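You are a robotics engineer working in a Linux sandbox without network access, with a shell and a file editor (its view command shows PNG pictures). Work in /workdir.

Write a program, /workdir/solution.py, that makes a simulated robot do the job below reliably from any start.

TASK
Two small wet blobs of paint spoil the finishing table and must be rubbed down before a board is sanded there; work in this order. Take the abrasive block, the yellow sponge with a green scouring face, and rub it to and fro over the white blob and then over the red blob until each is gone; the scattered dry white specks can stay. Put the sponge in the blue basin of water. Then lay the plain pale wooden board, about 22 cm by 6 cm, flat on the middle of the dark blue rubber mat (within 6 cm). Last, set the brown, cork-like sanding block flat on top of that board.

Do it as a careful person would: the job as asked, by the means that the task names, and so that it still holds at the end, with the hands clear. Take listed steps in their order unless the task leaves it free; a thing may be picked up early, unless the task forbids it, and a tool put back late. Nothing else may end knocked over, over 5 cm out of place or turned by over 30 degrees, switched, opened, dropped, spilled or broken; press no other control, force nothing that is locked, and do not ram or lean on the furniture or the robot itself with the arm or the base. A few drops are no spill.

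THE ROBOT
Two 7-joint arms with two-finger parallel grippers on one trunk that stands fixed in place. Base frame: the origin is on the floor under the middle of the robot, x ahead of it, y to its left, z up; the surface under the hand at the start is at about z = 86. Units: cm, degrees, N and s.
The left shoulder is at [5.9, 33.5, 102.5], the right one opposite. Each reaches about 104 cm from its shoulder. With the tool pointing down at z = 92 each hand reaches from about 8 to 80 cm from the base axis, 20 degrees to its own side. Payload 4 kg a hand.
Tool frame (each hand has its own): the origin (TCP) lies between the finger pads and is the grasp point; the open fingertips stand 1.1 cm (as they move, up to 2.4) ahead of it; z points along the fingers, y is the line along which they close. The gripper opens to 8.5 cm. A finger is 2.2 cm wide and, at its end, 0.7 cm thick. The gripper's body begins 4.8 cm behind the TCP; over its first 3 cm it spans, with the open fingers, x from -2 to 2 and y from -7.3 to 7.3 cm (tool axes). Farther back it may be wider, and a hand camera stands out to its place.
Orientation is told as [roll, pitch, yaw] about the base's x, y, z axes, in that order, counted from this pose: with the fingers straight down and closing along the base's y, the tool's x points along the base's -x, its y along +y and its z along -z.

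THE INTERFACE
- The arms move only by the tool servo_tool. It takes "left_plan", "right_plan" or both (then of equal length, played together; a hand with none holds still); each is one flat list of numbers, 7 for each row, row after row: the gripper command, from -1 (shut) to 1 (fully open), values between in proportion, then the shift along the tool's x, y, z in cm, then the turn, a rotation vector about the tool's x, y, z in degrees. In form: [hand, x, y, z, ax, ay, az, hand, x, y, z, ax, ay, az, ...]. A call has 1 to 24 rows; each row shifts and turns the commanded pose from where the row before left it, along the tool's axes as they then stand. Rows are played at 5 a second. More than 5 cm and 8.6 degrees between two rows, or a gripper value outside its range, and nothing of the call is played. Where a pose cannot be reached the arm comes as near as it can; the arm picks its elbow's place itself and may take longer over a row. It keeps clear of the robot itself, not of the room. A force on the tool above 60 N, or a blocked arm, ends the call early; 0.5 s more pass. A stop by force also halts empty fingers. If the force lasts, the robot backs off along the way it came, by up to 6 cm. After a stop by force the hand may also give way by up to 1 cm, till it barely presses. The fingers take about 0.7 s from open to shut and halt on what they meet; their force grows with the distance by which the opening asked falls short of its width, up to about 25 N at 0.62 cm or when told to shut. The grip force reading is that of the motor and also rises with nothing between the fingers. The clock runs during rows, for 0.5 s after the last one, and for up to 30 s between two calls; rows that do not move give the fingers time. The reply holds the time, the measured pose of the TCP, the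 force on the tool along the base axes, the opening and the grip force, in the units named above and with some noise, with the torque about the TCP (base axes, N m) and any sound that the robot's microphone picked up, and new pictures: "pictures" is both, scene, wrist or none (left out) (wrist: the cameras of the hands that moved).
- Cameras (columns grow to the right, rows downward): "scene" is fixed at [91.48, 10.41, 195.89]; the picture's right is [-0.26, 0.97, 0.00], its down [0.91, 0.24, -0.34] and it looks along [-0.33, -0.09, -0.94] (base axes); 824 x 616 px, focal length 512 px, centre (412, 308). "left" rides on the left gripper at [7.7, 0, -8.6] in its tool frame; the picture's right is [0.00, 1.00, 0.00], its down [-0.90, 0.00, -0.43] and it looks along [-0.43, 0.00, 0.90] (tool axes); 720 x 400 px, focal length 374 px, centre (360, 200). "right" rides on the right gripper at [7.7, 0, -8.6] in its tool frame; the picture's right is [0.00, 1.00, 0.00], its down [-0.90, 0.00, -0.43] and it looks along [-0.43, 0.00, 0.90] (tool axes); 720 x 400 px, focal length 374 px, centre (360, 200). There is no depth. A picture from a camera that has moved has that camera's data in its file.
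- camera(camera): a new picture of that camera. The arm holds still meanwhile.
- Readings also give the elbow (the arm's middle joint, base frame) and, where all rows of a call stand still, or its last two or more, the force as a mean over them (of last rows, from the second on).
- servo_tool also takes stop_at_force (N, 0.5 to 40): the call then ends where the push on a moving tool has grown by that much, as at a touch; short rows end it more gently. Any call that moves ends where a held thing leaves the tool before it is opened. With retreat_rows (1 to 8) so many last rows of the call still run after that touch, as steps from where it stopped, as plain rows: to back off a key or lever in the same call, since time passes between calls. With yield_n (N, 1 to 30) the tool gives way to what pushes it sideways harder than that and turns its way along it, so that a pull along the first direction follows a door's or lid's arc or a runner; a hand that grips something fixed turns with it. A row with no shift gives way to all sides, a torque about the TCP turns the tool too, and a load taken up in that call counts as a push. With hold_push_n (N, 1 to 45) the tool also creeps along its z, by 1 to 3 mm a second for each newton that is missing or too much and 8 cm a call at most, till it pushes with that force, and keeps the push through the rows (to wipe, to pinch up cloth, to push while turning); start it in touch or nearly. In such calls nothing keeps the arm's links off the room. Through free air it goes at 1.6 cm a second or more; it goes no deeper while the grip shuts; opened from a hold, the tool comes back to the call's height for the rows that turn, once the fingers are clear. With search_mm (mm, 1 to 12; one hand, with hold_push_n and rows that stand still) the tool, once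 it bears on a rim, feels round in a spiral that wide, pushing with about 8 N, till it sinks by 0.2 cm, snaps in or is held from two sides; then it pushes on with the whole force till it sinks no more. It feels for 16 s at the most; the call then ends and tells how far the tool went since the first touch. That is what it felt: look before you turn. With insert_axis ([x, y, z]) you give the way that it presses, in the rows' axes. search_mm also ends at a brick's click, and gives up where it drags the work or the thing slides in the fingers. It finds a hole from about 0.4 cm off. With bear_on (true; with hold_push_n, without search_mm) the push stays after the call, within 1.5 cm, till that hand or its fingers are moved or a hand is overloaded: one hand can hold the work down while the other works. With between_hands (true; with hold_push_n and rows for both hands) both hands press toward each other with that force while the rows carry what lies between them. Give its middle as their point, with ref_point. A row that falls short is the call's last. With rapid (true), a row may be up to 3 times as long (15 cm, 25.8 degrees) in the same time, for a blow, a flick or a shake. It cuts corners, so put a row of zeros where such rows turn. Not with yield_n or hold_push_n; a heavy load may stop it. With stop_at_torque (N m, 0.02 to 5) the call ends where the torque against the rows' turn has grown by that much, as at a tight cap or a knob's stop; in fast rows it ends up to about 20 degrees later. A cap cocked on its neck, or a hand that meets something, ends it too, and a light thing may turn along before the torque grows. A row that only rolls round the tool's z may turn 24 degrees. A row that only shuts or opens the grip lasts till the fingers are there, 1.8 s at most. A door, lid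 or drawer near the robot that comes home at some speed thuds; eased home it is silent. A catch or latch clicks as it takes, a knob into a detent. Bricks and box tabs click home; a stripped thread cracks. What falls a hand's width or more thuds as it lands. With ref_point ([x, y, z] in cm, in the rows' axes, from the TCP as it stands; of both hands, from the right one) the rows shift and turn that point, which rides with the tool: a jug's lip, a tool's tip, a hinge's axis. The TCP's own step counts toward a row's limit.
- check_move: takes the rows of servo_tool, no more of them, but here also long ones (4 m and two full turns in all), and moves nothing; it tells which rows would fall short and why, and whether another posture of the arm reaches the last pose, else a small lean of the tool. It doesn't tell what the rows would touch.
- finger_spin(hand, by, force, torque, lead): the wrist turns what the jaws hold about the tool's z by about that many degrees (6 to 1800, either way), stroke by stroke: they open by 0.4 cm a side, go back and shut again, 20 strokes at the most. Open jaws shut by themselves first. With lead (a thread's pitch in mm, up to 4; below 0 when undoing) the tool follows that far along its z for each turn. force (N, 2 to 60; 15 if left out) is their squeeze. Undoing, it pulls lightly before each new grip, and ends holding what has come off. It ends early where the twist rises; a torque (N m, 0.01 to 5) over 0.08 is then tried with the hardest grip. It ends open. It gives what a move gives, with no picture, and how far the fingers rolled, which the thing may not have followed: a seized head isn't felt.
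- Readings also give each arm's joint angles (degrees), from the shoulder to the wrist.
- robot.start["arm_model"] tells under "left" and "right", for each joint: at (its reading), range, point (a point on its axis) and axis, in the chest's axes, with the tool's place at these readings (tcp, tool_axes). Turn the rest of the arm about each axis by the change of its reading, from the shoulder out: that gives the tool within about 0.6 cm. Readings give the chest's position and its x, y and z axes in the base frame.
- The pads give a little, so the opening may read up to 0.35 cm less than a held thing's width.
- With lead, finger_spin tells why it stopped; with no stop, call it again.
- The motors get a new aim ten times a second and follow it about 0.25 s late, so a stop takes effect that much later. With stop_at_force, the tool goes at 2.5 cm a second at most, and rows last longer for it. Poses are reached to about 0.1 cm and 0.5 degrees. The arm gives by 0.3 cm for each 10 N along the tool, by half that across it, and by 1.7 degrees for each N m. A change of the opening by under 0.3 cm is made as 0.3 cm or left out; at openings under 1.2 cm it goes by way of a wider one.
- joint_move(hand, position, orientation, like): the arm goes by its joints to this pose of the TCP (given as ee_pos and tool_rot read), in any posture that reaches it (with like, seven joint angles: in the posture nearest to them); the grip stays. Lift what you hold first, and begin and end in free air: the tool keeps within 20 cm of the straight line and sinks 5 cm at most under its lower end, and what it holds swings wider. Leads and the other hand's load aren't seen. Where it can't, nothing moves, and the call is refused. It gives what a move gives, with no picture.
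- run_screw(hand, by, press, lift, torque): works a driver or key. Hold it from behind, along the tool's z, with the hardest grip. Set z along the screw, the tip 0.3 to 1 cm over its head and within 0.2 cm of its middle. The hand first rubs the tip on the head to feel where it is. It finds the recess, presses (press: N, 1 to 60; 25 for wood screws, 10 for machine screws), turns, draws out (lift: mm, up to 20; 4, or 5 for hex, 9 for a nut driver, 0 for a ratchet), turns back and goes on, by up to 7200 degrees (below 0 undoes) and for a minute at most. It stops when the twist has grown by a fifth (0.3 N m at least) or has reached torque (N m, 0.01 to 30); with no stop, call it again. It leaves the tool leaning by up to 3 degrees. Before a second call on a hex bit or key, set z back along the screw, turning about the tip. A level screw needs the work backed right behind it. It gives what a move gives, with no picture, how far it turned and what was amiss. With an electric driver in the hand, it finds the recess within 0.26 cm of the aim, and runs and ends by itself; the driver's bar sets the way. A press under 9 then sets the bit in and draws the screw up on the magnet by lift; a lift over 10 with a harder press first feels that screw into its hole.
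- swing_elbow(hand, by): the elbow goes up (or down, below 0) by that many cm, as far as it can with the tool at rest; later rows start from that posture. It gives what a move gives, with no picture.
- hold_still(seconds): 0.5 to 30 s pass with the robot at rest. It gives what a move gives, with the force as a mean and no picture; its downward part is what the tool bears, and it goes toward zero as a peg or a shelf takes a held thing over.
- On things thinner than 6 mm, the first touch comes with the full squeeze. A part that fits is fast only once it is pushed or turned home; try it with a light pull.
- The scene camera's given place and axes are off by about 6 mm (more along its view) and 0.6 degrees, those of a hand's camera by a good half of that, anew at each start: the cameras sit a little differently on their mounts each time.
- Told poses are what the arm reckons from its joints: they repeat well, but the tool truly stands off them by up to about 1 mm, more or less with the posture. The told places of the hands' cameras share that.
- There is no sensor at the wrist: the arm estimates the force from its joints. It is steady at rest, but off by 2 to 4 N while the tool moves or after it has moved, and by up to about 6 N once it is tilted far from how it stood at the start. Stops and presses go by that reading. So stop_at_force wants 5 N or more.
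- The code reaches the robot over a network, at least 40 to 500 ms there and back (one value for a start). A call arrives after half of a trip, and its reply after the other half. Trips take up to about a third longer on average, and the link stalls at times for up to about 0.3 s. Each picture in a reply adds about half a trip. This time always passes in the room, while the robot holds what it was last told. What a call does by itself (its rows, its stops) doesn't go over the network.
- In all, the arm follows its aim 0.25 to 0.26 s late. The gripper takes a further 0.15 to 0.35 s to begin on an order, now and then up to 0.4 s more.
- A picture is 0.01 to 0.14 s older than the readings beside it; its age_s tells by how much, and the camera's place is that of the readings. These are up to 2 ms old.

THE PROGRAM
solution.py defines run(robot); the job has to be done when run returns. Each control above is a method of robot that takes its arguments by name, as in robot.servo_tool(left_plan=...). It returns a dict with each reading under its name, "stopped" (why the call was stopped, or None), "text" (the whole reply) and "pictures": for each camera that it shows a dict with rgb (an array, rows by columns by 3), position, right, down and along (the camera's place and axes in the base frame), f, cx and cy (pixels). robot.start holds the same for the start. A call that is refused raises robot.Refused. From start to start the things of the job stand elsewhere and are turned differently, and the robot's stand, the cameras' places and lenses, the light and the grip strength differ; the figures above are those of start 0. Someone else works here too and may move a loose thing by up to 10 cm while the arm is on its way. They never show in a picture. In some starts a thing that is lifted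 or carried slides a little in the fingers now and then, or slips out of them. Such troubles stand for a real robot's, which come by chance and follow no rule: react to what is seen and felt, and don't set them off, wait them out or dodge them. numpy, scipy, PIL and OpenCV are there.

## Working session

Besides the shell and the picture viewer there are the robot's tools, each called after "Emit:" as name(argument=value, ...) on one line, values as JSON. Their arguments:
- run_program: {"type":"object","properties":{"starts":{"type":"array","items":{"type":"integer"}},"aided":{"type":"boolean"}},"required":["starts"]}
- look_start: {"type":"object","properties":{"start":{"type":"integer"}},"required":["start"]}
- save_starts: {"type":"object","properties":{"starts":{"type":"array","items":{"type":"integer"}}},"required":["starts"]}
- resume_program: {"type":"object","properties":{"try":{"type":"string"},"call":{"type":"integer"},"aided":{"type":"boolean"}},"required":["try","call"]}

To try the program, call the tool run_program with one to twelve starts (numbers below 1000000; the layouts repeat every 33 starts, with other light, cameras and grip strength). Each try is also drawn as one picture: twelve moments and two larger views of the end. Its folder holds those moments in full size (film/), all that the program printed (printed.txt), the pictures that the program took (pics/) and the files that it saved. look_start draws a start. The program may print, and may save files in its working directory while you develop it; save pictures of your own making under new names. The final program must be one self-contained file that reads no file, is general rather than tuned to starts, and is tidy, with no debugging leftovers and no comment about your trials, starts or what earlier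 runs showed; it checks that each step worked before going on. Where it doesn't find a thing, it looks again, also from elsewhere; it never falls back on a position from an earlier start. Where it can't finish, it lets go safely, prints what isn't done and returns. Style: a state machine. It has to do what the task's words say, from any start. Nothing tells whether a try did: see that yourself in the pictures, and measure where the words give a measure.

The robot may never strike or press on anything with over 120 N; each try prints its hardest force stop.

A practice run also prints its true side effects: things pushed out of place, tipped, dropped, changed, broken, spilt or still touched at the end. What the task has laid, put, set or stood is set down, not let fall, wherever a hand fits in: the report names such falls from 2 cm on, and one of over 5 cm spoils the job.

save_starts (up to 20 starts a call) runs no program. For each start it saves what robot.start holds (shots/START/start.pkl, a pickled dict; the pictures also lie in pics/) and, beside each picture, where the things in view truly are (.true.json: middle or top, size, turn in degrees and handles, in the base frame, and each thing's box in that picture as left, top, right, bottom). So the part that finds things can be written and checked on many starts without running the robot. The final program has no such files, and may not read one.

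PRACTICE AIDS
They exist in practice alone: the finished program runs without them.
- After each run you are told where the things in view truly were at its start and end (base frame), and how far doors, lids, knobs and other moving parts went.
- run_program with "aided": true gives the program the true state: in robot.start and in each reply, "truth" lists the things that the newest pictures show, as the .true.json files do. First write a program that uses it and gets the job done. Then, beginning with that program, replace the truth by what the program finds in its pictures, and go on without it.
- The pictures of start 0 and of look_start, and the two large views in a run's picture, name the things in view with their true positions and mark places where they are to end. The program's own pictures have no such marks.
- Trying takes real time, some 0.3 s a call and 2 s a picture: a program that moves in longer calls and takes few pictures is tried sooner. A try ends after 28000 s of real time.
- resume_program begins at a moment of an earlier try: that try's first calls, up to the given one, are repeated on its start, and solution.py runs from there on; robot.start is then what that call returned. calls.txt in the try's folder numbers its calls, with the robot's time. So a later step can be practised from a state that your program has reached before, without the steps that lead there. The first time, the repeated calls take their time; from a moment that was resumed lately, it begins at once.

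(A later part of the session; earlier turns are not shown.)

```bash
cd /workdir && cat src/p2_plan.py
```

```text
# ---------------------------------------------------------------- planning

OPEN = 8.5
SPONGE_SQUEEZE = 3.6
HAND_LENGTH = 31.0
TALLEST = 28.0
SAFE_HEIGHT = TABLE + TALLEST + 4
LOW_CARRY, HIGH_CARRY = 4.3, 10.3
TRUNK_BALLS = np.array([[0, 0, z, 4.0] for z in range(80, 171, 8)])


def hand_balls(opening):
    """Balls (x, y, z, radius) in the tool frame that roughly fill the hand and its camera."""
    tip, knuckle = opening / 2 + 0.55, 0.3 * opening + 3.0
    return np.array([[0, tip, -0.5, 1.1], [0, -tip, -0.5, 1.1], [0, knuckle, -5.5, 1.9], [0, -knuckle, -5.5, 1.9],
                     [0, 0, -10, 4.0], [0, 0, -17, 4.7], [0, 0, -24, 4.7], [0, 0, -HAND_LENGTH, 6.0],
                     [7.7, 2.5, -10, 2.5], [7.7, -2.5, -10, 2.5]])


def tool_axes(poses):
    """The tool's axes, as columns, for one or many poses."""
    poses = np.asarray(poses, float)
    (ahead, left), tilt = axes(poses[..., 3]), np.radians(poses[..., 4])
    c, s = np.cos(tilt), np.sin(tilt)
    return np.stack([at_height(ahead * c[..., None], s), at_height(-left, 0.0),
                     at_height(ahead * s[..., None], -c)], -1)


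def pose_with(point, at, heading, tilt):
    """The pose in which a base-frame point lies at `at` in the tool frame."""
    pose = np.array([*point, heading, tilt], float)
    pose[:3] -= tool_axes(pose) @ at
    return pose


def raised(pose, by):
    return pose + [0, 0, by, 0, 0]


def tip_reach(opening):
    return float(np.interp(opening, [0, 3.7, 4.6, 6.4, OPEN], [2.4, 2.25, 2.15, 1.7, 1.1]))


def tip_depth(opening, tilt):
    """How far the fingertips stand below the TCP."""
    return tip_reach(opening) * np.cos(np.radians(tilt)) + 1.15 * np.sin(np.radians(tilt))


def held_width(thing):
    return SPONGE_SQUEEZE if thing is SPONGE else thing.width


def grip_pose(thing, xy, base, heading, tilt):
    """The pose that grips a thing whose middle is at xy and whose underside is at `base`."""
    opening = held_width(thing)
    tips_above = {BOARD: 0.25, BLOCK: 0.5, SPONGE: 0.9}[thing]
    behind = (tip_reach(opening) - 1.2) * np.sin(np.radians(tilt))
    xy = np.asarray(xy[:2]) - behind * axes(heading)[0]
    return np.array([*xy, base + tips_above + tip_depth(opening, tilt), heading, tilt])


def look_pose(thing, xy, base, heading, tilt):
    """The pose from which the empty hand's camera looks squarely at a thing."""
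    return pose_with([*xy[:2], base + thing.height], [-2.5, 0, 14.5], heading, tilt)


class Arm:
    """An arm's kinematics, for many postures at once."""

    def __init__(self, start, hand):
        model = start["arm_model"][hand]
        chest, origin = np.array(start["chest axes"]).T, np.array(start["chest position"])
        self.at, self.limits = np.radians(model["at"]), np.radians(model["range"]).T
        self.points = np.array(model["point"]) @ chest.T + origin
        self.spins = np.array(model["axis"]) @ chest.T
        self.spins /= np.linalg.norm(self.spins, axis=1, keepdims=True)
        self.cross = np.array([np.cross(np.eye(3), spin) for spin in self.spins])
        self.tcp, self.tool = chest @ model["tcp"] + origin, chest @ np.array(model["tool_axes"]).T
        self.shoulder = self.points[1]
        self.post = np.array([[*self.points[0, :2], self.shoulder[2] - drop, 6.0] for drop in (0, 9, 18)])

    def forward(self, joints):
        """TCP, tool axes, and the point and axis of each joint."""
        turn, shift = np.tile(np.eye(3), (len(joints), 1, 1)), np.zeros((len(joints), 3))
        points, spins = np.empty((2, len(joints), 7, 3))
        for i, cross in enumerate(self.cross):
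            points[:, i], spins[:, i] = turn @ self.points[i] + shift, turn @ self.spins[i]
            angle = (joints[:, i] - self.at[i])[:, None, None]
            turn = turn @ (np.eye(3) + np.sin(angle) * cross + (1 - np.cos(angle)) * (cross @ cross))
            shift = points[:, i] - turn @ self.points[i]
        return turn @ self.tcp + shift, turn @ self.tool, points, spins

    def step(self, joints, poses, free=1.0, damping=1.0):
        """The least joint motion toward the poses, as the servo makes it, and the error before it."""
        tcp, tool, points, spins = self.forward(joints)
        twist = Rotation.from_matrix(tool_axes(poses) @ tool.transpose(0, 2, 1)).as_rotvec()
        error = np.concatenate([poses[:, :3] - tcp, 30 * twist], 1)
        rates = np.concatenate([np.cross(spins, tcp[:, None] - points), 30 * spins], 2) * np.reshape(free, (-1, 1))
        square_rates = rates.transpose(0, 2, 1) @ rates + damping * np.eye(6)
        change = (rates @ np.linalg.solve(square_rates, error[..., None]))[..., 0]
        change /= np.maximum(1, np.abs(change).max(1, keepdims=True) / 0.5)
        return joints + change, np.linalg.norm(error, axis=1)

    def postures(self, poses):
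        """Elbow-up postures for each pose: several elbow swings, with the wrist either way."""
        swings = np.radians([-60, -30, 0, 30, 60])
        poses = np.repeat(poses, len(swings), axis=0)
        out = self.wrist(poses) - self.shoulder
        joints = np.tile(np.radians([0, 30, 0, 90, 0, 55, 0]), (len(poses), 1))
        joints[:, 0] = np.arctan2(out[:, 1], out[:, 0]) * np.sign(self.spins[0, 2])
        joints[:, 2] = np.resize(swings, len(poses))
        for i in range(24):
            joints, _ = self.step(joints, poses, [1, 1, i > 19, 1, 1, 1, 1], 20.0 if i < 12 else 1.0)
        flipped = joints * [1, 1, 1, 1, 1, -1, 1] + np.radians([0, 0, 0, 0, 180, 0, 180])
        return wrap(np.stack([joints, flipped], 1), 2 * np.pi).reshape(-1, 2 * len(swings), 7)

    def wrist(self, poses):
        return poses[..., :3] - HAND_LENGTH * tool_axes(poses)[..., 2]

    def drawn_in(self, pose, reach=68.0):
        """A free-air pose, moved toward the shoulder until the arm reaches it with ease."""
        out = self.wrist(pose) - self.shoulder
        level = np.hypot(*out[:2])
        excess = max(0.0, level - np.sqrt(max(reach ** 2 - out[2] ** 2, 0.0)))
        return pose - np.array([*out[:2] * excess / level, 0, 0, 0])

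    def overhead(self, pose):
        """The pose at a safe height from which a lower one is entered."""
        return self.drawn_in(raised(pose, max(0.0, SAFE_HEIGHT - pose[2])))

    def balls(self, joints):
        """Balls that fill the arm from the upper arm to the palm."""
        tcp, _, points, _ = self.forward(joints)
        shoulder, elbow, wrist = points[:, 1], points[:, 3], points[:, 5]
        centres = [(shoulder + elbow) / 2, elbow, (elbow + wrist) / 2, wrist,
                   0.35 * tcp + 0.65 * wrist, 0.75 * tcp + 0.25 * wrist]
        return at_height(np.stack(centres, 1), np.array([5.5, 6.5, 5.0, 6.5, 5.0, 7.0]))


class Room:
    """What the arm has to keep clear of: the known things, and all else that is not bare table.

    Slender clutter counts as low, and so does a small patch of one even colour, which shows no sides.
    Other bulky clutter, and what is out of view, may be tall.
    """

    def __init__(self, camera, things):
        self.things, self.eye = things, camera.position
        self.view = view = camera.top_view((-30, 140, -110, 110), TABLE, 0.5)
        unknown = np.ones(view.seen.shape, np.uint8)
        for thing, place in things:
            corners = self.on_table(box_corners(thing, place, TABLE, 1.5))
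            pixels = np.round((corners - view.origin) / view.cell)[:, ::-1].astype(np.int32)
            cv2.fillConvexPoly(unknown, cv2.convexHull(pixels), 0)
        clutter = cv2.morphologyEx(unknown * ~(view.brown() & view.seen), cv2.MORPH_OPEN, view.disc(1.0))
        self.clutter = view.smooth(cv2.dilate(clutter, view.disc(1.5)), 1.5)
        self.to_tall = cv2.distanceTransform(1 - self.tall_parts(unknown), cv2.DIST_L2, 5) * view.cell

    def tall_parts(self, unknown):
        view = self.view
        rough = view.smooth(np.abs(view.light - view.smooth(view.light, 0.7)), 1.0) > 0.075
        light, red, blue = cv2.split(view.smooth(view.colours() - TABLE_COLOUR, 0.6))
        off_hue = (np.abs(red + blue) > 0.06) | (red + 0.3 * light < -0.13)
        odd = unknown * (rough | off_hue | ~view.brown() | ~view.seen) * (view.xy[..., 0] > 22)
        bulky = cv2.morphologyEx(cv2.morphologyEx(odd, cv2.MORPH_CLOSE, view.disc(0.5)), cv2.MORPH_OPEN, view.disc(5.0))
        count, labels = cv2.connectedComponents(cv2.erode(bulky, view.disc(3.0)))
        for label in range(1, count):
            patch = labels == label
            if patch.sum() * view.cell ** 2 < 240 and view.seen[patch].all() and (red + blue)[patch].std() < 0.04:
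                bulky[cv2.dilate(patch.astype(np.uint8), view.disc(4.0)) > 0] = 0
        return bulky

    def on_table(self, points):
        """Where the scene camera sees the table behind these points."""
        stretch = (self.eye[2] - TABLE) / np.maximum(self.eye[2] - points[..., 2:], 1)
        return self.eye[:2] + (points[..., :2] - self.eye[:2]) * stretch

    def risk(self, balls, ignore=()):
        """How likely each ball is to meet something."""
        view, foot, radius = self.view, balls[..., :2], balls[..., 3]
        height = balls[..., 2] - radius - TABLE
        risk = view.sample(self.clutter, self.on_table(balls[..., :3])) * ramp(height, 24, 0) ** 3
        behind = self.on_table(at_height(foot, TABLE + height))
        gap = np.maximum(view.sample(self.to_tall, foot), view.sample(self.to_tall, behind)) - radius
        risk = risk + 3 * ramp(np.maximum(gap, height - TALLEST), 3.0, -3.0) ** 2
        for thing, place in self.things:
            if thing not in ignore:
                gap = gap_to(thing, place, foot)
                gap = (np.abs(gap + 0.3) - 0.3 if thing is BASIN else gap) - radius
                risk = risk + 2 * ramp(np.maximum(gap, 1.5 * (height - thing.height)), 2.0, -1.5) ** 2
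        return risk

    def hand_risk(self, poses, opening, ignore):
        balls = hand_balls(opening)
        centres = poses[..., None, :3] + balls[:, :3] @ np.swapaxes(tool_axes(poses), -1, -2)
        return self.risk(at_height(centres, balls[:, 3]), ignore)

    def load_risk(self, poses, load, ignore, count=2):
        rim = spread(poses[..., [0, 1, 3]], outline(load, count)[0])
        under = poses[..., 2:3] - grip_pose(load, (0, 0), 0.0, 0.0, 0.0)[2]
        return self.risk(at_height(at_height(rim, under + 0.7), 0.7), ignore)


def waypoints(routes):
    """Poses closely spaced along routes of key poses; the first axis runs along the way."""
    way = [routes[:, 0]]
    for leg in range(routes.shape[1] - 1):
        change = routes[:, leg + 1] - routes[:, leg]
        count = max(np.linalg.norm(change[:, :3], axis=1).max() / 5, np.abs(change[:, 3:]).max() / 12, 1)
        way += [routes[:, leg] + share * change for share in np.linspace(0, 1, int(np.ceil(count)) + 1)[1:]]
    return np.array(way)


def ball_gaps(balls, others):
    apart = np.linalg.norm(balls[..., None, :3] - others[..., None, :, :3], axis=-1)
    return (apart - balls[..., None, 3] - others[..., None, :, 3]).min((-1, -2))


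class Planner:
    """Rates an arm's routes by playing them through on its model."""

    def __init__(self, arm, room, joints, other_arm):
        self.arm, self.room, self.joints = arm, room, joints
        self.fixed = np.concatenate([TRUNK_BALLS, other_arm])

    def clearance_cost(self, routes, load=None, loaded_from=0, ignore=()):
        """How close the hand, and its load from a key pose on, come to the things about."""
        opening = SPONGE_SQUEEZE if load is SPONGE else OPEN
        cost = self.room.hand_risk(waypoints(routes), opening, ignore).max(0).sum(-1)
        if load is not None:
            cost += self.room.load_risk(waypoints(routes[:, loaded_from:]), load, ignore).max(0).sum(-1)
        return cost

    def posture_cost(self, joints):
        arm = self.arm
        margin = np.degrees(np.minimum(joints - arm.limits[0], arm.limits[1] - joints))
        margin[:, 3] = np.minimum(margin[:, 3] + 8, np.degrees(joints[:, 3]) - 12)
        balls = arm.balls(joints)
        gap = np.minimum(ball_gaps(balls, self.fixed), ball_gaps(balls[:, 3:], arm.post))
        elbow = balls[:, 1, 2] - TABLE
        cost = 3 * ramp(margin, 24, 4) ** 2 @ np.ones(7) + 4 * ramp(gap, 9, 1) ** 2 + 2 * ramp(elbow, 34, 14) ** 2
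        cost += self.room.risk(balls[:, :3]).sum(-1)
        return np.where((margin.min(1) < 3) | (gap < 1) | (elbow < 14), np.inf, cost)

    def motion_cost(self, routes, joints):
        """The cost of the postures on each route, beginning with the given ones."""
        cost = np.full(len(routes), np.inf)
        alive, worst, effort = np.arange(len(routes)), np.zeros(len(routes)), np.zeros(len(routes))
        for index, poses in enumerate(waypoints(routes)):
            before = joints
            for _ in range(3):
                joints, error = self.arm.step(joints, poses[alive])
            swing = np.degrees(np.abs(joints - before))
            effort += swing.sum(1) / 900
            now = self.posture_cost(joints) + 3 * ramp(swing.max(1), 14, 35) ** 2
            worst = np.maximum(worst, now) if index else np.where(now < np.inf, now / 2, 10.0)
            keep = np.isfinite(worst) & (error < 0.6)
            alive, joints, worst, effort = alive[keep], joints[keep], worst[keep], effort[keep]
            if not len(alive):
                break
        cost[alive] = worst + effort
        return cost

    def rate_onward(self, routes, cost):
        """The total cost of routes that begin at the present pose."""
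        return cost + self.motion_cost(routes, np.tile(self.joints, (len(routes), 1)))

    def rate_afresh(self, routes, cost, most=140):
        """The total cost of routes whose first posture is free, and the best such posture for each."""
        stretch = np.linalg.norm(self.arm.wrist(waypoints(routes)) - self.arm.shoulder, axis=-1)
        promise = cost + 3 * ramp(stretch.max(0), 69, 73) ** 2 + 3 * ramp(stretch.min(0), 36, 26) ** 2
        promise[(stretch.max(0) > 72.8) | (stretch.min(0) < 26)] = np.inf
        chosen = np.argsort(promise)[:min(most, np.isfinite(promise).sum())]
        total, first = np.full(len(routes), np.inf), np.zeros((len(routes), 7))
        if len(chosen):
            entries, which = np.unique(routes[chosen, 0], axis=0, return_inverse=True)
            postures = self.arm.postures(entries)[which.ravel()]
            joints = postures.reshape(-1, 7)
            costs = self.motion_cost(np.repeat(routes[chosen], postures.shape[1], axis=0), joints)
            costs += np.degrees(np.abs(joints - self.joints)).sum(1) / 900
            costs[~np.isfinite(self.posture_cost(joints))] = np.inf
            costs = costs.reshape(len(chosen), -1)
            total[chosen] = cost[chosen] + costs.min(1)
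            first[chosen] = postures[np.arange(len(chosen)), costs.argmin(1)]
        return total, first
```

```bash
cd /workdir && cat src/p3_body.py
```

```text
# ---------------------------------------------------------------- moving

class Lost(Trouble):
    """The held thing has left the hand."""


class Blocked(Trouble):
    """The arm has met something."""


class Body:
    """The robot's calls, with the commanded pose and the load of each hand."""

    def __init__(self, robot):
        self.robot, self.reading = robot, dict(robot.start)
        self.arms = {hand: Arm(robot.start, hand) for hand in HANDS}
        self.opening, self.load = dict.fromkeys(HANDS, OPEN), dict.fromkeys(HANDS)
        self.pose, self.aim = {}, {}
        self.scene_offset, self.tones, self.table_view = np.zeros(3), {}, None
        for hand in HANDS:
            self.take_bearings(hand)

    def call(self, control, **arguments):
        try:
            reply = getattr(self.robot, control)(**arguments)
        except self.robot.Refused as refusal:
            raise Trouble(f"{control} was refused: {refusal}") from refusal
        self.reading.update(reply)
        return reply

    def joints(self, hand):
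        return np.radians(self.reading[f"{hand}_joint angles"])

    def measured(self, hand):
        turn = Rotation.from_euler("xyz", self.reading[f"{hand}_tool_rot"], degrees=True).as_matrix()
        return np.array(self.reading[f"{hand}_ee_pos"], float), turn * [-1, 1, -1]

    def take_bearings(self, hand):
        """Takes the measured pose for the commanded one."""
        position, tool = self.aim[hand] = self.measured(hand)
        heading, tilt = np.degrees(np.arctan2([tool[0, 1], tool[2, 0]], [-tool[1, 1], -tool[2, 2]]))
        self.pose[hand] = np.array([*position, heading, tilt])

    def aim_at(self, hand, pose):
        self.pose[hand] = np.array(pose, float)
        self.aim[hand] = self.pose[hand][:3], tool_axes(pose)

    def check_arrival(self, hand):
        (position, tool), (aim, aim_tool) = self.measured(hand), self.aim[hand]
        turn = np.degrees(Rotation.from_matrix(tool.T @ aim_tool).magnitude())
        if np.linalg.norm(position - aim) > 1.3 or turn > 4:
            self.take_bearings(hand)
            raise Trouble(f"the {hand} hand fell short of its pose")

    def holds(self, hand, thing):
        opening, force = self.reading[f"{hand}_opening"], self.reading[f"{hand}_grip_force"]
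        if thing is SPONGE:
            return force > 2.5 and opening < SPONGE_SQUEEZE + 1
        return force > 5 and abs(opening - thing.width) < 0.7

    def check_load(self, hand):
        thing = self.load[hand]
        if thing is not None and not self.holds(hand, thing):
            self.load[hand] = None
            raise Lost(f"the {thing.name} has left the hand")

    def play(self, hand, poses, **options):
        """One servo call through the poses; gives the reason if it was stopped."""
        rows = []
        for pose in poses:
            position, tool = self.aim[hand]
            turn = Rotation.from_matrix(tool.T @ tool_axes(pose)).as_rotvec(degrees=True)
            rows += [2 * self.opening[hand] / OPEN - 1, *tool.T @ (pose[:3] - position), *turn]
            self.aim_at(hand, pose)
        try:
            return self.call("servo_tool", **{f"{hand}_plan": [float(v) for v in rows]}, **options)["stopped"]
        except Trouble:
            self.take_bearings(hand)
            raise

    def steps_to(self, hand, keys, pace):
        poses = [self.pose[hand]]
        for key in keys:
            start, change = poses[-1], key - poses[-1]
            count = max(np.linalg.norm(change[:3]) / pace, np.hypot(*change[3:]) / min(2.4 * pace, 7), 1)
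            poses += [start + share * change for share in np.linspace(0, 1, int(np.ceil(count)) + 1)[1:]]
        return poses[1:]

    def glide(self, hand, *keys, pace=3.0, **options):
        """Moves through key poses at `pace` cm a row."""
        poses = self.steps_to(hand, keys, pace)
        for first in range(0, len(poses), 24):
            stopped = self.play(hand, poses[first:first + 24], **options)
            if stopped:
                self.take_bearings(hand)
            self.check_load(hand)
            if stopped:
                raise Blocked(stopped)
            self.check_arrival(hand)

    def feel_toward(self, hand, pose):
        """Moves to a pose slowly enough to stop at a light touch."""
        self.glide(hand, pose, pace=1.0, stop_at_force=15)

    def lower(self, hand, z, force):
        """Goes slowly down to z or to a touch; gives the height of the touch, or None."""
        poses = self.steps_to(hand, [raised(self.pose[hand], z - self.pose[hand][2])], 0.35)
        for first in range(0, len(poses), 24):
            stopped = self.play(hand, poses[first:first + 24], stop_at_force=force)
            if stopped:
                self.aim_at(hand, raised(self.pose[hand], self.measured(hand)[0][2] - self.pose[hand][2]))
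            self.check_load(hand)
            if stopped:
                return self.pose[hand][2]
        return None

    def jump(self, hand, pose, joints):
        """Goes by the joints to a high pose, in the given posture."""
        orientation = Rotation.from_matrix(tool_axes(pose) * [-1, 1, -1]).as_euler("xyz", degrees=True)
        reply = self.call("joint_move", hand=hand, position=pose[:3].tolist(),
                          orientation=orientation.tolist(), like=np.degrees(joints).tolist())
        if reply["stopped"]:
            self.take_bearings(hand)
            raise Trouble(reply["stopped"])
        self.aim_at(hand, pose)
        self.check_arrival(hand)

    def set_opening(self, hand, opening):
        self.opening[hand] = opening
        self.play(hand, [self.pose[hand]] * 2)

    def release(self, hand, opening=OPEN):
        self.load[hand] = None
        self.set_opening(hand, opening)

    def upward_force(self, hand):
        reply = self.call("hold_still", seconds=0.6)
        return reply.get(f"{hand}_mean force", reply[f"{hand}_wrist_force"])[2]

    def rise(self, hand):
        """Goes straight up out of what is about, then to a safe height."""
        pose = self.pose[hand]
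        if pose[2] < SAFE_HEIGHT - 1:
            clear = raised(pose, np.clip(TABLE + 14 - pose[2], 0, 12))
            self.glide(hand, self.arms[hand].drawn_in(clear, 71.5), self.arms[hand].overhead(pose))

    def park(self, hand):
        """Takes the hand up and aside, out of the scene camera's and the other arm's way."""
        arm = self.arms[hand]
        pose = np.array([arm.shoulder[0] + 26, arm.shoulder[1] * 1.35, TABLE + 36, 0, 0])
        if np.linalg.norm(self.pose[hand][:3] - pose[:3]) > 2:
            self.rise(hand)
            postures = arm.postures(pose[None])[0]
            self.jump(hand, pose, postures[np.abs(postures[:, [2, 4, 6]]).sum(1).argmin()])
        if self.opening[hand] < OPEN and self.load[hand] is None:
            self.release(hand)

    def picture(self, name):
        """A new picture of the scene camera or of a hand's camera."""
        camera = Camera(self.call("camera", camera=name)["pictures"][name])
        if name == "scene":
            camera.position = camera.position + self.scene_offset
        for hand in HANDS:
            for part in self.parts(hand, name == "scene") if name in (hand, "scene") else ():
                camera.hide(part)
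        camera.tone = self.tones.get(name, camera.tone)
        view = camera.balance(self.table_view)
        self.tones[name] = camera.tone
        if self.table_view is None:
            self.table_view = view
        return camera

    def parts(self, hand, whole_arm):
        """Point sets whose hulls cover the fingers and the load, and the arm if asked for."""
        position, tool = self.measured(hand)
        half = self.reading[f"{hand}_opening"] / 2
        finger = np.concatenate([lattice([-1.5, 1.5], [half - 0.5, half + 1.3], [tip_reach(2 * half) + 0.4]),
                                 lattice([-2.4, 2.4], [half - 0.5, 8.0], [-3.0, -5.0])])
        parts = [position + (finger * [1, side, 1]) @ tool.T for side in (-1, 1)]
        thing, pose = self.load[hand], self.pose[hand]
        if thing is not None:
            held_at = grip_pose(thing, (0, 0), 0.0, pose[3], pose[4])
            parts.append(box_corners(thing, [*pose[:2] - held_at[:2], pose[3]], pose[2] - held_at[2], 0.6))
        if whole_arm:
            points = self.arms[hand].forward(self.joints(hand)[None])[2][0]
            chain = [points[1], points[3], points[5], position - 9 * tool[:, 2],
                     position + tool @ [5.5, 0, -10]]
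            ball = np.concatenate([np.eye(3), -np.eye(3), lattice(*[[-0.58, 0.58]] * 3)]) * 6.0
            parts += [np.concatenate([a + ball, b + ball]) for a, b in zip(chain, chain[1:])]
        return parts
```

```bash
cd /workdir && sed -n 1,330p src/p4_job.py
```

```text
# ---------------------------------------------------------------- the job

BLOB = Thing("blob", 5.5, 5.5, 0.3, 2.75, ())
TRACK = Thing("track", 21.0, 11.0, 0.0, 2.0, ())
BASIN_FLOOR = TABLE + 0.7
HOVER = 4.5
COSTLY = 4.4
TURNS = np.arange(-195.0, 196.0, 15.0)
CARRIES = (LOW_CARRY, HIGH_CARRY)
HEIGHT_COST = 0.12
SPONGE_TILTS = (0, 12, 24, 35)
TILTS = (0, 15, 30, 40, 48, 55)

# Ends of the strokes, along and across the sponge: a middle lane and one on either side.
STROKES = np.array([[1, 0], [-1, 0], [1, 0], [-1, 1], [1, 1], [-1, 0], [1, -1], [-1, -1], [0, 0]]) * [5.5, 1.5]

STEPS = {"white": "rub the white blob away", "red": "rub the red blob away",
         SPONGE: "put the sponge in the basin", BOARD: "lay the board on the mat",
         BLOCK: "set the sanding block on the board"}

Plan = namedtuple("Plan", "cost hand route joints")


def least_cost(plans):
    return min((plan.cost for plan in plans), default=np.inf)


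def crossing_cost(heading, yaw):
    """The cost of laying a thing at an angle to a wanted direction."""
    return 12 * abs(np.sin(np.radians(heading - yaw))) ** 1.5


def shifted(pose, offsets):
    """The pose moved level by offsets along and across its heading."""
    return [np.array([*xy, *pose[2:]]) for xy in spread(pose[[0, 1, 3]], np.asarray(offsets, float))]


def side_look(xy, z, heading, tilt, side, away=14.0):
    """The pose from which the camera sees a point beside the hand's load."""
    return pose_with([*xy[:2], z], [5.6 - 0.48 * away, (8.5 + 0.5 * away) * side, away], heading, tilt)


class Job:
    """The state machine: each state does one step, checks it and names the next state."""

    ATTEMPTS = 10

    def __init__(self, robot):
        self.body = Body(robot)
        self.places, self.blobs, self.specks = {}, {}, {}
        self.room = self.hand = self.taken_from = self.stopover = None
        self.block_costs = np.zeros(12)
        self.done, self.misses, self.shunned = set(), Counter(), []

    def run(self):
        state, visits = self.find_blobs, Counter()
        try:
            while state is not None and visits[state] < self.ATTEMPTS:
                print(f"{self.body.reading['t']:.0f} s: {state.__name__}")
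                visits[state] += 1
                try:
                    state = state()
                except Trouble as trouble:
                    print(f"  trouble: {trouble}")
                    state = self.recover(state, visits[state])
        finally:
            self.stand_clear()
            left = [text for step, text in STEPS.items() if step not in self.done]
            print("Not done: " + "; ".join(left) if left else "The job is done.")

    def recover(self, state, visits):
        """After a failed step: tries it again with the load, or else frees the hand and goes a step back."""
        body, hand = self.body, self.hand
        step_back = {self.rub_white: self.take_sponge, self.rub_red: self.take_sponge,
                     self.dunk_sponge: self.check_sponge, self.lay_board: self.check_board,
                     self.set_block: self.check_board, self.stop_over: self.check_board}
        try:
            if hand is not None and body.load[hand] is None:
                body.release(hand)
            elif hand is not None and state in step_back and visits % 2:
                body.glide(hand, self.lifted(LOW_CARRY), pace=1.5)
                return state
            elif hand is not None:
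                self.put_back()
        except Trouble as trouble:
            print(f"  trouble: {trouble}")
            if body.load[hand] is not None:
                return state if state in step_back else None
        return step_back.get(state, state)

    def stand_clear(self):
        for hand in HANDS:
            try:
                if self.body.load[hand] is not None:
                    self.put_back()
                self.body.park(hand)
            except Trouble as trouble:
                print(f"  trouble: {trouble}")

    # ---- finding things

    def base_under(self, thing, xy):
        """The height on which the thing would lie at xy."""
        base = TABLE
        for support in {BOARD: (MAT,), BLOCK: (MAT, BOARD), SPONGE: (MAT, BOARD)}.get(thing, ()):
            place = self.places.get(support)
            if place is not None and gap_to(support, place, np.asarray(xy[:2])) < 0:
                base = self.base_under(support, place) + support.height
        if thing is SPONGE and BASIN in self.places and distance(self.places[BASIN], xy) < BASIN.corner:
            base = BASIN_FLOOR
        return base

    def spot(self, camera, thing, near):
        """The thing's place in a picture: where it is expected if it fits there, else round about."""
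        base = self.base_under(thing, near)
        if thing is BOARD and camera.is_close:
            return trace_edges(camera, thing, near, base)
        place = find_thing(camera, thing, near, 2.5, base, 0.55)
        return find_thing(camera, thing, near, 14.0, base) if place is None else place

    def look_at(self, thing):
        """Follows a thing with the hand's camera, or else the scene camera; gives how far it has moved."""
        for name in (self.hand, "scene"):
            before, seen = self.places[thing], self.spot(self.body.picture(name), thing, self.places[thing])
            if seen is not None:
                self.places[thing] = seen
                return distance(seen, before)
        self.misses[thing] += 1
        if self.misses[thing] <= 2:
            raise Trouble(f"the {thing.name} is not to be seen where it was")
        return 0.0

    def glance(self, *things):
        """Follows things that have been moved, in a new scene picture."""
        camera = self.body.picture("scene")
        for thing in things:
            place = self.spot(camera, thing, self.places[thing]) if thing in self.places else None
            if place is not None:
                self.places[thing] = place

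    def survey(self, *needed):
        """Parks both arms and finds the things on the table; gives the scene picture."""
        for hand in HANDS:
            self.body.park(hand)
        camera = self.body.picture("scene")
        before, self.places = self.places, {}
        for thing in (MAT, BASIN, BOARD, BLOCK, SPONGE):
            if thing is SPONGE and SPONGE in self.done:
                continue
            place = self.spot(camera, thing, before[thing]) if thing in before else None
            place = find_thing(camera, thing) if place is None else place
            if place is not None:
                self.places[thing] = place
        self.room = Room(camera, [*self.places.items(), *((BLOB, [*xy, 0.0]) for xy in self.blobs.values())])
        for thing in needed:
            if thing not in self.places:
                self.places[thing] = self.search(thing.name, partial(find_thing, thing=thing))
        return camera

    def search(self, name, finder):
        """Looks over the table with the hand cameras until the finder has something."""
        for xy in lattice([42, 66, 88], [0, 30, -30]):
            result = finder(self.peek(xy, 38))
            if result is not None:
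                self.body.park(self.hand)
                return result
        raise Trouble(f"the {name} is not to be seen")

    def peek(self, xy, away):
        """A hand camera's picture of a point on the table."""
        poses = [pose_with([*xy, TABLE], [7.7 - 0.38 * away, 0, 0.92 * away - 8.6], heading, tilt)
                 for heading in range(-90, 91, 30) for tilt in (20, 35, 50)]
        plans = []
        for hand in HANDS:
            routes = np.array([[self.body.arms[hand].overhead(pose), pose] for pose in poses])
            planner = self.planner(hand)
            plans += self.plans_from(hand, planner, routes, planner.clearance_cost(routes))
        look = self.enter(plans)
        self.body.feel_toward(self.hand, look)
        return self.body.picture(self.hand)

    # ---- planning

    def room_now(self, rubbing=None):
        """The room with the things where they were last seen, and the blobs but the one being rubbed."""
        blobs = [(BLOB, [*xy, 0.0]) for colour, xy in self.blobs.items() if colour != rubbing]
        self.room.things = [*self.places.items(), *(blobs if rubbing else ())]
        return self.room

    def planner(self, hand, rubbing=None):
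        other = HANDS[1 - HANDS.index(hand)]
        other_arm = self.body.arms[other]
        balls = np.concatenate([other_arm.post, other_arm.balls(self.body.joints(other)[None])[0]])
        return Planner(self.body.arms[hand], self.room_now(rubbing), self.body.joints(hand), balls)

    def plans_from(self, hand, planner, routes, cost, most=140):
        """The routes that an arm can follow, with a surcharge on approaches that have failed before."""
        for wrist, surcharge in self.shunned:
            cost = cost + surcharge * (np.linalg.norm(planner.arm.wrist(routes[:, 1]) - wrist, axis=1) < 7)
        total, joints = planner.rate_afresh(routes, cost, most)
        return [Plan(total[i], hand, routes[i], joints[i]) for i in np.flatnonzero(np.isfinite(total))]

    def pick_keys(self, hand, thing, place, heading, tilt):
        """Key poses from overhead to the grip on a thing."""
        base = self.base_under(thing, place)
        look, grip = look_pose(thing, place, base, heading, tilt), grip_pose(thing, place, base, heading, tilt)
        return [self.body.arms[hand].overhead(look), look, raised(grip, HOVER), grip]

    def haul_plans(self, thing, place, target, base, heading_cost, most=140):
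        """Ways to take a thing from a place to a target; `heading_cost` rates its direction there."""
        plans = []
        for hand in HANDS:
            routes, extra = [], []
            for heading, tilt in lattice([place[2], place[2] + 180], TILTS):
                keys = self.pick_keys(hand, thing, place, heading, tilt)
                for turn, carry in lattice(TURNS, CARRIES):
                    end = grip_pose(thing, target, base, heading + turn, tilt)
                    height = grip_pose(thing, target, TABLE + carry, heading, tilt)[2]
                    routes.append(keys + [raised(keys[-1], height - keys[-1][2]), raised(end, height - end[2]), end,
                                          look_pose(thing, target, base, heading + turn, tilt)])
                    extra.append((tilt / 55) ** 2 + HEIGHT_COST * carry + heading_cost(heading + turn))
            routes, planner = np.array(routes), self.planner(hand)
            cost = planner.clearance_cost(routes, thing, 3, (thing, MAT, BOARD)) + extra
            plans += self.plans_from(hand, planner, routes, cost, most)
        return plans

    def best_stopover(self, thing, target, base, heading_cost):
        """A free place on the way where the grip can be changed: the cost, the place and the ways there."""
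        start, best = self.places[thing], (np.inf, None, [])
        spots = lattice(np.arange(44.0, 77, 4), np.arange(-36.0, 37, 4))
        way = target[:2] - spots
        spots = at_height(spots, np.degrees(np.arctan2(way[:, 1], way[:, 0])))
        ground = lattice(np.linspace(-1, 1, 7) * (thing.length / 2 + 2), np.linspace(-6, 6, 5))
        risk = self.room_now().risk(at_height(at_height(spread(spots, ground), TABLE), 0.0), (thing,)).max(-1)
        spots = spots[(risk < 0.15) & (np.linalg.norm(spots[:, :2] - start[:2], axis=1) > 8)]
        middle = (start[:2] + target[:2]) / 2
        for _ in range(4):
            if not len(spots) or best[0] < 2 * COSTLY:
                break
            spot = spots[np.linalg.norm(spots[:, :2] - middle, axis=1).argmin()]
            spots = spots[np.linalg.norm(spots[:, :2] - spot[:2], axis=1) > 11]
            there = self.haul_plans(thing, start, spot, TABLE, lambda heading, yaw=spot[2]: crossing_cost(heading, yaw))
            cost = least_cost(there) + least_cost(self.haul_plans(thing, spot, target, base, heading_cost))
            if cost < best[0]:
                best = cost, spot, there
        return best

    def wet_stops(self):
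        """Where the sponge still has to go: (place, base, height at which it gets there)."""
        stops = [(self.blobs[colour], TABLE, LOW_CARRY) for colour in PAINTS if colour in self.blobs]
        return stops + [(self.places[BASIN], BASIN_FLOOR, HIGH_CARRY)]

    @staticmethod
    def sponge_keys(start, stops, heading):
        """Key poses that take the sponge from a pose down on each of the stops."""
        keys = [start]
        for xy, base, carry in stops:
            down = grip_pose(SPONGE, xy, base, heading, start[4])
            over = raised(down, TABLE + carry - base)
            keys += [raised(keys[-1], over[2] - keys[-1][2]), over, down]
        return keys[1:]

    def sponge_plans(self):
        plans, yaw = [], self.places[SPONGE][2]
        for hand in HANDS:
            routes = []
            for heading, tilt in lattice([yaw, yaw + 180], SPONGE_TILTS):
                keys = self.pick_keys(hand, SPONGE, self.places[SPONGE], heading, tilt)
                routes += [keys + self.sponge_keys(keys[-1], self.wet_stops(), heading + turn) for turn in TURNS[1::2]]
            routes, planner = np.array(routes), self.planner(hand)
            cost = planner.clearance_cost(routes, ignore=(SPONGE,)) + 1.5 * routes[:, 0, 4] / 35
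            plans += self.plans_from(hand, planner, routes, cost)
        return plans

    def choose_onward(self, routes, extra_cost, sequels=None, rubbing=None, ignore=()):
        """The index of the best route for the loaded hand; sequels have to be in reach after them."""
        planner, thing, routes = self.planner(self.hand, rubbing), self.body.load[self.hand], np.array(routes)
        cost = planner.clearance_cost(routes, thing, 1, (thing, *ignore)) + extra_cost
        total = planner.rate_onward(routes, cost)
        if sequels is not None:
            total = np.minimum(total + 5, planner.rate_onward(np.concatenate([routes, sequels], 1), cost))
        if not np.isfinite(total.min()):
            raise Trouble(f"no way on with the {thing.name}")
        return int(total.argmin())

    # ---- taking and setting down

    def enter(self, plans):
        """Takes the best plan's hand to its first key pose, and gives its second."""
        refusal = Trouble("no arm reaches")
        for plan in sorted(plans, key=lambda plan: plan.cost)[:8]:
            self.hand = plan.hand
            self.body.park(HANDS[1 - HANDS.index(plan.hand)])
            self.body.rise(plan.hand)
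            try:
                self.body.jump(plan.hand, plan.route[0], plan.joints)
                return plan.route[1]
            except Trouble as trouble:
                refusal = trouble
        raise refusal

    def take(self, thing, plans):
        """Grips the thing and lifts it a little."""
        look = self.enter(plans)
        body, hand = self.body, self.hand
        try:
            grip = self.approach(thing, look)
            body.set_opening(hand, SPONGE_SQUEEZE if thing is SPONGE else 0.0)
            if not body.holds(hand, thing):
                raise Trouble(f"the fingers did not close on the {thing.name}")
        except Trouble as trouble:
            self.shunned.append((body.arms[hand].wrist(look), 10.0 if isinstance(trouble, Blocked) else 1.0))
            raise
        body.load[hand], self.taken_from = thing, grip[[0, 1, 3]]
        body.glide(hand, self.lifted(LOW_CARRY), pace=1.0)

    def approach(self, thing, look):
        """Looks at the thing from ever closer and brings the open fingers round it; gives that pose."""
        body, hand, expected = self.body, self.hand, self.places[thing]
        body.feel_toward(hand, look)
        for count in range(4):
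            moved, seen = self.look_at(thing), self.places[thing]
            if distance(seen, expected) > 5 or abs(wrap(seen[2] - expected[2], 180)) > 15:
                raise Trouble(f"the {thing.name} has been moved")
            base = self.base_under(thing, seen)
            grip = grip_pose(thing, seen, base, look[3] + wrap(seen[2] - look[3], 180), look[4])
            body.feel_toward(hand, raised(grip, HOVER))
            if count and moved < 1.0:
```

```bash
cd /workdir && sed -n 331,662p src/p4_job.py
```

```text
                break
        grip = self.feel_for_table(grip, base) if thing is BOARD else self.feel_beside(thing, grip, base)
        body.glide(hand, grip, pace=0.5)
        return grip

    def take_for(self, thing, target, base, heading_cost, in_the_way=False):
        """Takes a thing with a grip that serves at the target, else for a stopover; tells which."""
        plans = [] if in_the_way else self.haul_plans(thing, self.places[thing], target, base, heading_cost)
        direct = True
        if least_cost(plans) > COSTLY:
            cost, self.stopover, there = self.best_stopover(thing, target, base, heading_cost)
            if cost + 1 < least_cost(plans):
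                plans, direct = there, False
        self.take(thing, plans)
        return direct

    def feel_for_table(self, grip, base):
        """Touches down beside a thin thing with open fingers; gives the grip pose that follows."""
        expected = base + tip_depth(OPEN, grip[4])
        touch = self.body.lower(self.hand, expected - 0.7, 6)
        if touch is not None and touch > expected + 0.9:
            touch = self.body.lower(self.hand, expected - 0.7, 8)
        if touch is None:
            return grip
        if touch > expected + 0.9:
            raise Trouble("a finger met something above the table")
        return raised(grip, touch - expected - 0.1)

    def feel_beside(self, thing, grip, base):
        """Goes down beside a thick thing; gives the grip pose, a higher one if a finger meets something low."""
        touch = self.body.lower(self.hand, grip[2], 7)
        if touch is None:
            return grip
        met = touch - tip_depth(OPEN, grip[4])
        if met > base + thing.height - 0.7:
            raise Trouble(f"a finger met something as high as the {thing.name}")
        return raised(grip, max(0.0, met + 0.1 + tip_depth(held_width(thing), grip[4]) - grip[2]))

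    def lifted(self, carry):
        """The present pose with the load's underside at least `carry` above the table."""
        pose = self.body.pose[self.hand]
        height = grip_pose(self.body.load[self.hand], pose, TABLE + carry, *pose[3:])[2]
        return raised(pose, max(0.0, height - pose[2]))

    def set_down(self, rest, opening=OPEN):
        """Lowers the load until it bears, at the height `rest` or somewhat higher if it has slid, and lets go."""
        body, hand = self.body, self.hand
        thing = body.load[hand]
        touch = body.lower(hand, rest - (0.9 if thing is SPONGE else 1.6), 6)
        if touch is not None and touch > rest + 0.6:
            touch = body.lower(hand, rest - 0.1, 11) or rest
        if touch is None and thing is not SPONGE:
            raise Trouble(f"nothing bears the {thing.name}")
        if touch is not None and touch > rest + 2.6:
            raise Trouble(f"the {thing.name} met something on the way down")
        self.let_go(opening)

    def let_go(self, opening=OPEN):
        self.body.release(self.hand, opening)
        self.body.glide(self.hand, raised(self.body.pose[self.hand], HOVER), pace=1.2)

    def put_back(self):
        """Sets the load down where it was taken from, or where it is if there is no way back."""
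        body, hand, place = self.body, self.hand, self.taken_from
        thing = body.load[hand]
        routes, extra = self.carry_routes(thing, place, self.base_under(thing, place),
                                          lambda heading: crossing_cost(heading, place[2]))
        try:
            body.glide(hand, *routes[self.choose_onward(routes, extra)][1:3], pace=1.5)
        except Lost:
            raise
        except Trouble as trouble:
            print(f"  trouble: {trouble}")
        pose = body.pose[hand]
        body.lower(hand, grip_pose(thing, pose, TABLE, *pose[3:])[2] - 0.6, 7)
        self.let_go()

    # ---- rubbing

    def press_sponge(self, rub):
        """Presses the sponge on the table with the fingertips clear of it; gives the pose for that."""
        body, hand = self.body, self.hand
        body.glide(hand, raised(rub, 2.2), pace=2.0)
        free = body.upward_force(hand)
        for depth in (-0.15, 0.1, 0.3, 0.45):
            touch = body.lower(hand, rub[2] - depth, 16)
            if touch is not None and touch > rub[2] + 1.5:
                raise Trouble("the sponge met something above the table")
            if touch is not None or body.upward_force(hand) - free > 5:
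                break
        return body.pose[hand]

    def free_strokes(self, pose, colour):
        """The strokes about a pose, each shortened until sponge and hand keep clear of what lies about."""
        room, ends = self.room_now(colour), STROKES[:, None] * np.linspace(1, 0, 9)[:, None]
        poses = np.array(shifted(pose, ends.reshape(-1, 2)))
        risk = np.maximum(room.load_risk(poses, SPONGE, (SPONGE,), 4).max(-1),
                          room.hand_risk(poses, SPONGE_SQUEEZE, (SPONGE,)).max(-1)).reshape(ends.shape[:2])
        clear = risk < np.maximum(0.16, risk[:, -1:] + 0.01)
        return ends[np.arange(len(ends)), clear.argmax(1)]

    def rub(self, colour):
        """Rubs over a blob, looks, and rubs again while any of it is left."""
        body, hand, middle, paint = self.body, self.hand, self.blobs[colour], PAINTS[colour]
        self.glance(BLOCK, BOARD, MAT, BASIN)
        now, routes, sequels, extra = body.pose[hand], [], [], []
        for turn in TURNS:
            down = grip_pose(SPONGE, middle, TABLE, now[3] + turn, now[4])
            strokes = self.free_strokes(down, colour)
            for carry, side in lattice(CARRIES, [-1, 1]):
                over = raised(down, carry)
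                routes.append([now, self.lifted(carry), over, down, *shifted(down, strokes[[3, 4, 6, 7]]), down, over,
                               side_look(middle, TABLE, *down[3:], side)])
                sequels.append(self.sponge_keys(routes[-1][-1], self.wet_stops()[1:], down[3]))
                extra.append(HEIGHT_COST * carry + 4 * (1 - np.abs(strokes).sum() / np.abs(STROKES).sum()))
        route = routes[self.choose_onward(routes, extra, np.array(sequels), colour)]
        over, down, look = route[2], route[3], route[-1]
        body.glide(hand, *route[1:3], pace=2.0)
        offset = np.zeros(2)
        for round_number in range(5):
            shift = np.array([*offset, 0, 0, 0])
            body.glide(hand, over + shift, pace=2.0)
            pressed = self.press_sponge(down + shift)
            body.glide(hand, *shifted(pressed, np.tile(self.free_strokes(pressed, colour), (2, 1))), pace=1.6)
            body.glide(hand, over + shift, pace=1.5)
            body.glide(hand, look, pace=2.0)
            left = self.wet_paint(colour, down[3])
            if round_number and not len(left):
                break
            offset = np.median(left, axis=0) - middle if len(left) else np.zeros(2)
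            offset *= min(1.0, 3.5 / max(np.hypot(*offset), 1e-6))
        if len(left) > 30:
            raise Trouble(f"some {colour} paint is still there")
        del self.blobs[colour]
        self.done.add(colour)

    def wet_paint(self, colour, heading):
        """The points in the sponge's track that show the paint, other than dry specks and things."""
        middle = self.blobs[colour]
        points = paint_left(self.body.picture(self.hand), PAINTS[colour], middle)
        if points is None:
            raise Trouble(f"the place of the {colour} blob is hidden")
        keep = gap_to(TRACK, [*middle, heading], points) < 0
        keep &= np.linalg.norm(points[:, None] - self.specks[colour][::5], axis=-1).min(1, initial=np.inf) > 0.9
        for thing, place in self.places.items():
            if thing is not SPONGE:
                keep &= gap_to(thing, place, points) > 2 + thing.height
        return points[keep]

    # ---- states

    def find_blobs(self):
        """Finds the blobs, measures them from close by and sets the scene camera right by them."""
        scene = self.survey()
        rough = {colour: find_blob(scene, paint) for colour, paint in PAINTS.items()}
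        seen = [xy for xy in rough.values() if xy is not None]
        camera, offsets = self.peek(np.mean(seen, axis=0), 30) if seen else None, []
        for colour, paint in PAINTS.items():
            near, found = rough[colour], None
            if near is not None:
                found = blob_and_specks(camera, paint, near) or blob_and_specks(self.peek(near, 26), paint, near)
            if found is None:
                found = self.search(f"{colour} blob", partial(blob_and_specks, paint=paint))
            else:
                offsets.append(found[0] - near)
            self.blobs[colour], self.specks[colour] = found
        if offsets:
            self.body.scene_offset[:2] += np.mean(offsets, axis=0)
        return self.take_sponge

    def take_sponge(self):
        self.survey(SPONGE, BASIN)
        self.take(SPONGE, self.sponge_plans())
        if "white" in self.blobs:
            return self.rub_white
        return self.rub_red if "red" in self.blobs else self.dunk_sponge

    def rub_white(self):
        self.rub("white")
        return self.rub_red

    def rub_red(self):
        self.rub("red")
        return self.dunk_sponge

    def dunk_sponge(self):
        body, hand = self.body, self.hand
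        self.glance(BASIN)
        for _ in range(3):
            now = body.pose[hand]
            routes = [[now, *self.sponge_keys(now, self.wet_stops(), now[3] + turn)] for turn in TURNS]
            route = routes[self.choose_onward(routes, np.abs(TURNS) / 200)]
            body.glide(hand, route[1], pace=2.0)
            body.glide(hand, route[2], pace=2.0)
            if self.look_at(BASIN) < 2.0:
                break
        down = grip_pose(SPONGE, self.places[BASIN], BASIN_FLOOR, *route[2][3:])
        body.glide(hand, raised(down, route[2][2] - down[2]), pace=1.5)
        self.set_down(down[2], 7.6)
        body.glide(hand, raised(down, route[2][2] - down[2]), pace=1.2)
        body.release(hand)
        return self.check_sponge

    def check_sponge(self):
        scene = self.survey(BASIN)
        basin = self.places[BASIN]
        if not sponge_in_basin(scene, basin) and not sponge_in_basin(self.peek(basin[:2], 34), basin):
            return self.take_sponge
        self.places.pop(SPONGE, None)
        self.done.add(SPONGE)
        return self.take_board

    def board_is_on_mat(self):
        return distance(self.places[BOARD], self.places[MAT]) < 4.8

    def block_is_on_board(self, inset):
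        return gap_to(BOARD, self.places[BOARD], self.places[BLOCK][:2]) < -inset

    def board_cost(self, heading):
        """How awkward it is to bring the block to a board that lies in this direction."""
        return self.block_costs[round(heading / 15) % 12]

    def block_cost(self, heading):
        return crossing_cost(heading, self.places[BOARD][2])

    def take_board(self):
        self.survey(BOARD, MAT, BLOCK)
        middle, base = self.places[MAT], TABLE + MAT.height
        if self.block_is_on_board(-1.0):
            self.take_for(BLOCK, middle, base + BOARD.height, lambda heading: 0.0, in_the_way=True)
            return self.stop_over
        self.block_costs[:] = 6.0
        for plan in self.haul_plans(BLOCK, self.places[BLOCK], middle, base + BOARD.height, lambda heading: 0.0, 250):
            sector = round(plan.route[-1, 3] / 15) % 12
            self.block_costs[sector] = min(self.block_costs[sector], plan.cost)
        return self.lay_board if self.take_for(BOARD, middle, base, self.board_cost) else self.stop_over

    def carry_routes(self, thing, xy, base, heading_cost):
        """Routes that take the load down on a point, and what each costs beyond the motion."""
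        now, routes, extra = self.body.pose[self.hand], [], []
        for turn, carry in lattice(TURNS, CARRIES):
            end = grip_pose(thing, xy, base, now[3] + turn, now[4])
            routes.append([now, self.lifted(carry), raised(end, TABLE + carry - base), end])
            extra.append(HEIGHT_COST * carry + heading_cost(end[3]))
        return routes, np.array(extra)

    def lay(self, thing, end, base):
        """Sets the load down in the pose `end` and draws back from it."""
        self.set_down(end[2])
        self.places[thing] = end[[0, 1, 3]]
        self.body.glide(self.hand, look_pose(thing, self.places[thing], base, *end[3:]))

    def stop_over(self):
        body, hand, thing = self.body, self.hand, self.body.load[self.hand]
        routes, extra = self.carry_routes(thing, self.stopover, TABLE,
                                          lambda heading: crossing_cost(heading, self.stopover[2]))
        route = routes[self.choose_onward(routes, extra)]
        body.glide(hand, route[1], pace=1.5)
        body.glide(hand, route[2], pace=2.0)
        self.lay(thing, route[3], TABLE)
        return self.check_board

    def lay_board(self):
        body, hand, base = self.body, self.hand, TABLE + MAT.height
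        self.glance(MAT, BLOCK, BASIN)
        for _ in range(3):
            middle = self.places[MAT][:2]
            inward = body.arms[hand].shoulder[:2] - middle
            routes, extra = self.carry_routes(BOARD, middle, base, self.board_cost)
            nearer, _ = self.carry_routes(BOARD, middle + 2.5 * inward / np.hypot(*inward), base, self.board_cost)
            route = (routes + nearer)[self.choose_onward(routes + nearer, np.append(extra, extra + 1.5), ignore=(MAT,))]
            body.glide(hand, route[1], pace=1.5)
            body.glide(hand, route[2], pace=2.0)
            self.glance(MAT)
            if distance(self.places[MAT], middle) < 2.0:
                break
        self.lay(BOARD, route[3], base)
        self.done.add(BOARD)
        return self.check_board

    def check_board(self):
        self.survey(BOARD, MAT)
        if BOARD in self.done and self.board_is_on_mat():
            return self.take_block
        self.done.discard(BOARD)
        return self.take_board

    def take_block(self):
        self.survey(BLOCK, BOARD, MAT)
        if not self.board_is_on_mat():
            return self.check_board
        board = self.places[BOARD]
        direct = self.take_for(BLOCK, board, self.base_under(BLOCK, board), self.block_cost)
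        return self.set_block if direct else self.stop_over

    def set_block(self):
        body, hand = self.body, self.hand
        self.glance(BOARD, MAT)
        for _ in range(3):
            if not self.board_is_on_mat():
                self.put_back()
                return self.check_board
            now, board, routes, extra = body.pose[hand], self.places[BOARD], [], []
            top, aligned = self.base_under(BLOCK, board), now[3] + wrap(board[2] - now[3], 15)
            inward = np.sign(axes(board[2])[0] @ (body.arms[hand].shoulder[:2] - board[:2]))
            for turn, carry, side, short in lattice(TURNS, CARRIES, [-1, 1], [0, 2.5]):
                end = grip_pose(BLOCK, spread(board, np.array([[short * inward, 0]]))[0], top, aligned + turn, now[4])
                look = side_look(board, top, *end[3:], side, 17.5)
                look = raised(look, max(0.0, self.lifted(carry)[2] - look[2]))
                routes.append([now, self.lifted(carry), look, raised(end, 2.5), end])
                extra.append(HEIGHT_COST * carry + 0.6 * short + self.block_cost(end[3]))
            route = routes[self.choose_onward(routes, extra, ignore=(MAT, BOARD))]
            body.glide(hand, route[1], pace=1.5)
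            body.glide(hand, route[2], pace=2.0)
            if self.look_at(BOARD) < 2.5:
                break
        seen = self.places[BOARD]
        end = route[4] + [*seen[:2] - board[:2], 0, wrap(seen[2] - board[2], 180), 0]
        body.glide(hand, raised(end, 2.5), pace=1.5)
        self.lay(BLOCK, end, top)
        return self.check_block

    def check_block(self):
        self.survey(BLOCK, BOARD, MAT)
        if not (self.board_is_on_mat() and self.block_is_on_board(1.5)):
            return self.check_board
        self.done.add(BLOCK)
        return None


def run(robot):
    Job(robot).run()
```

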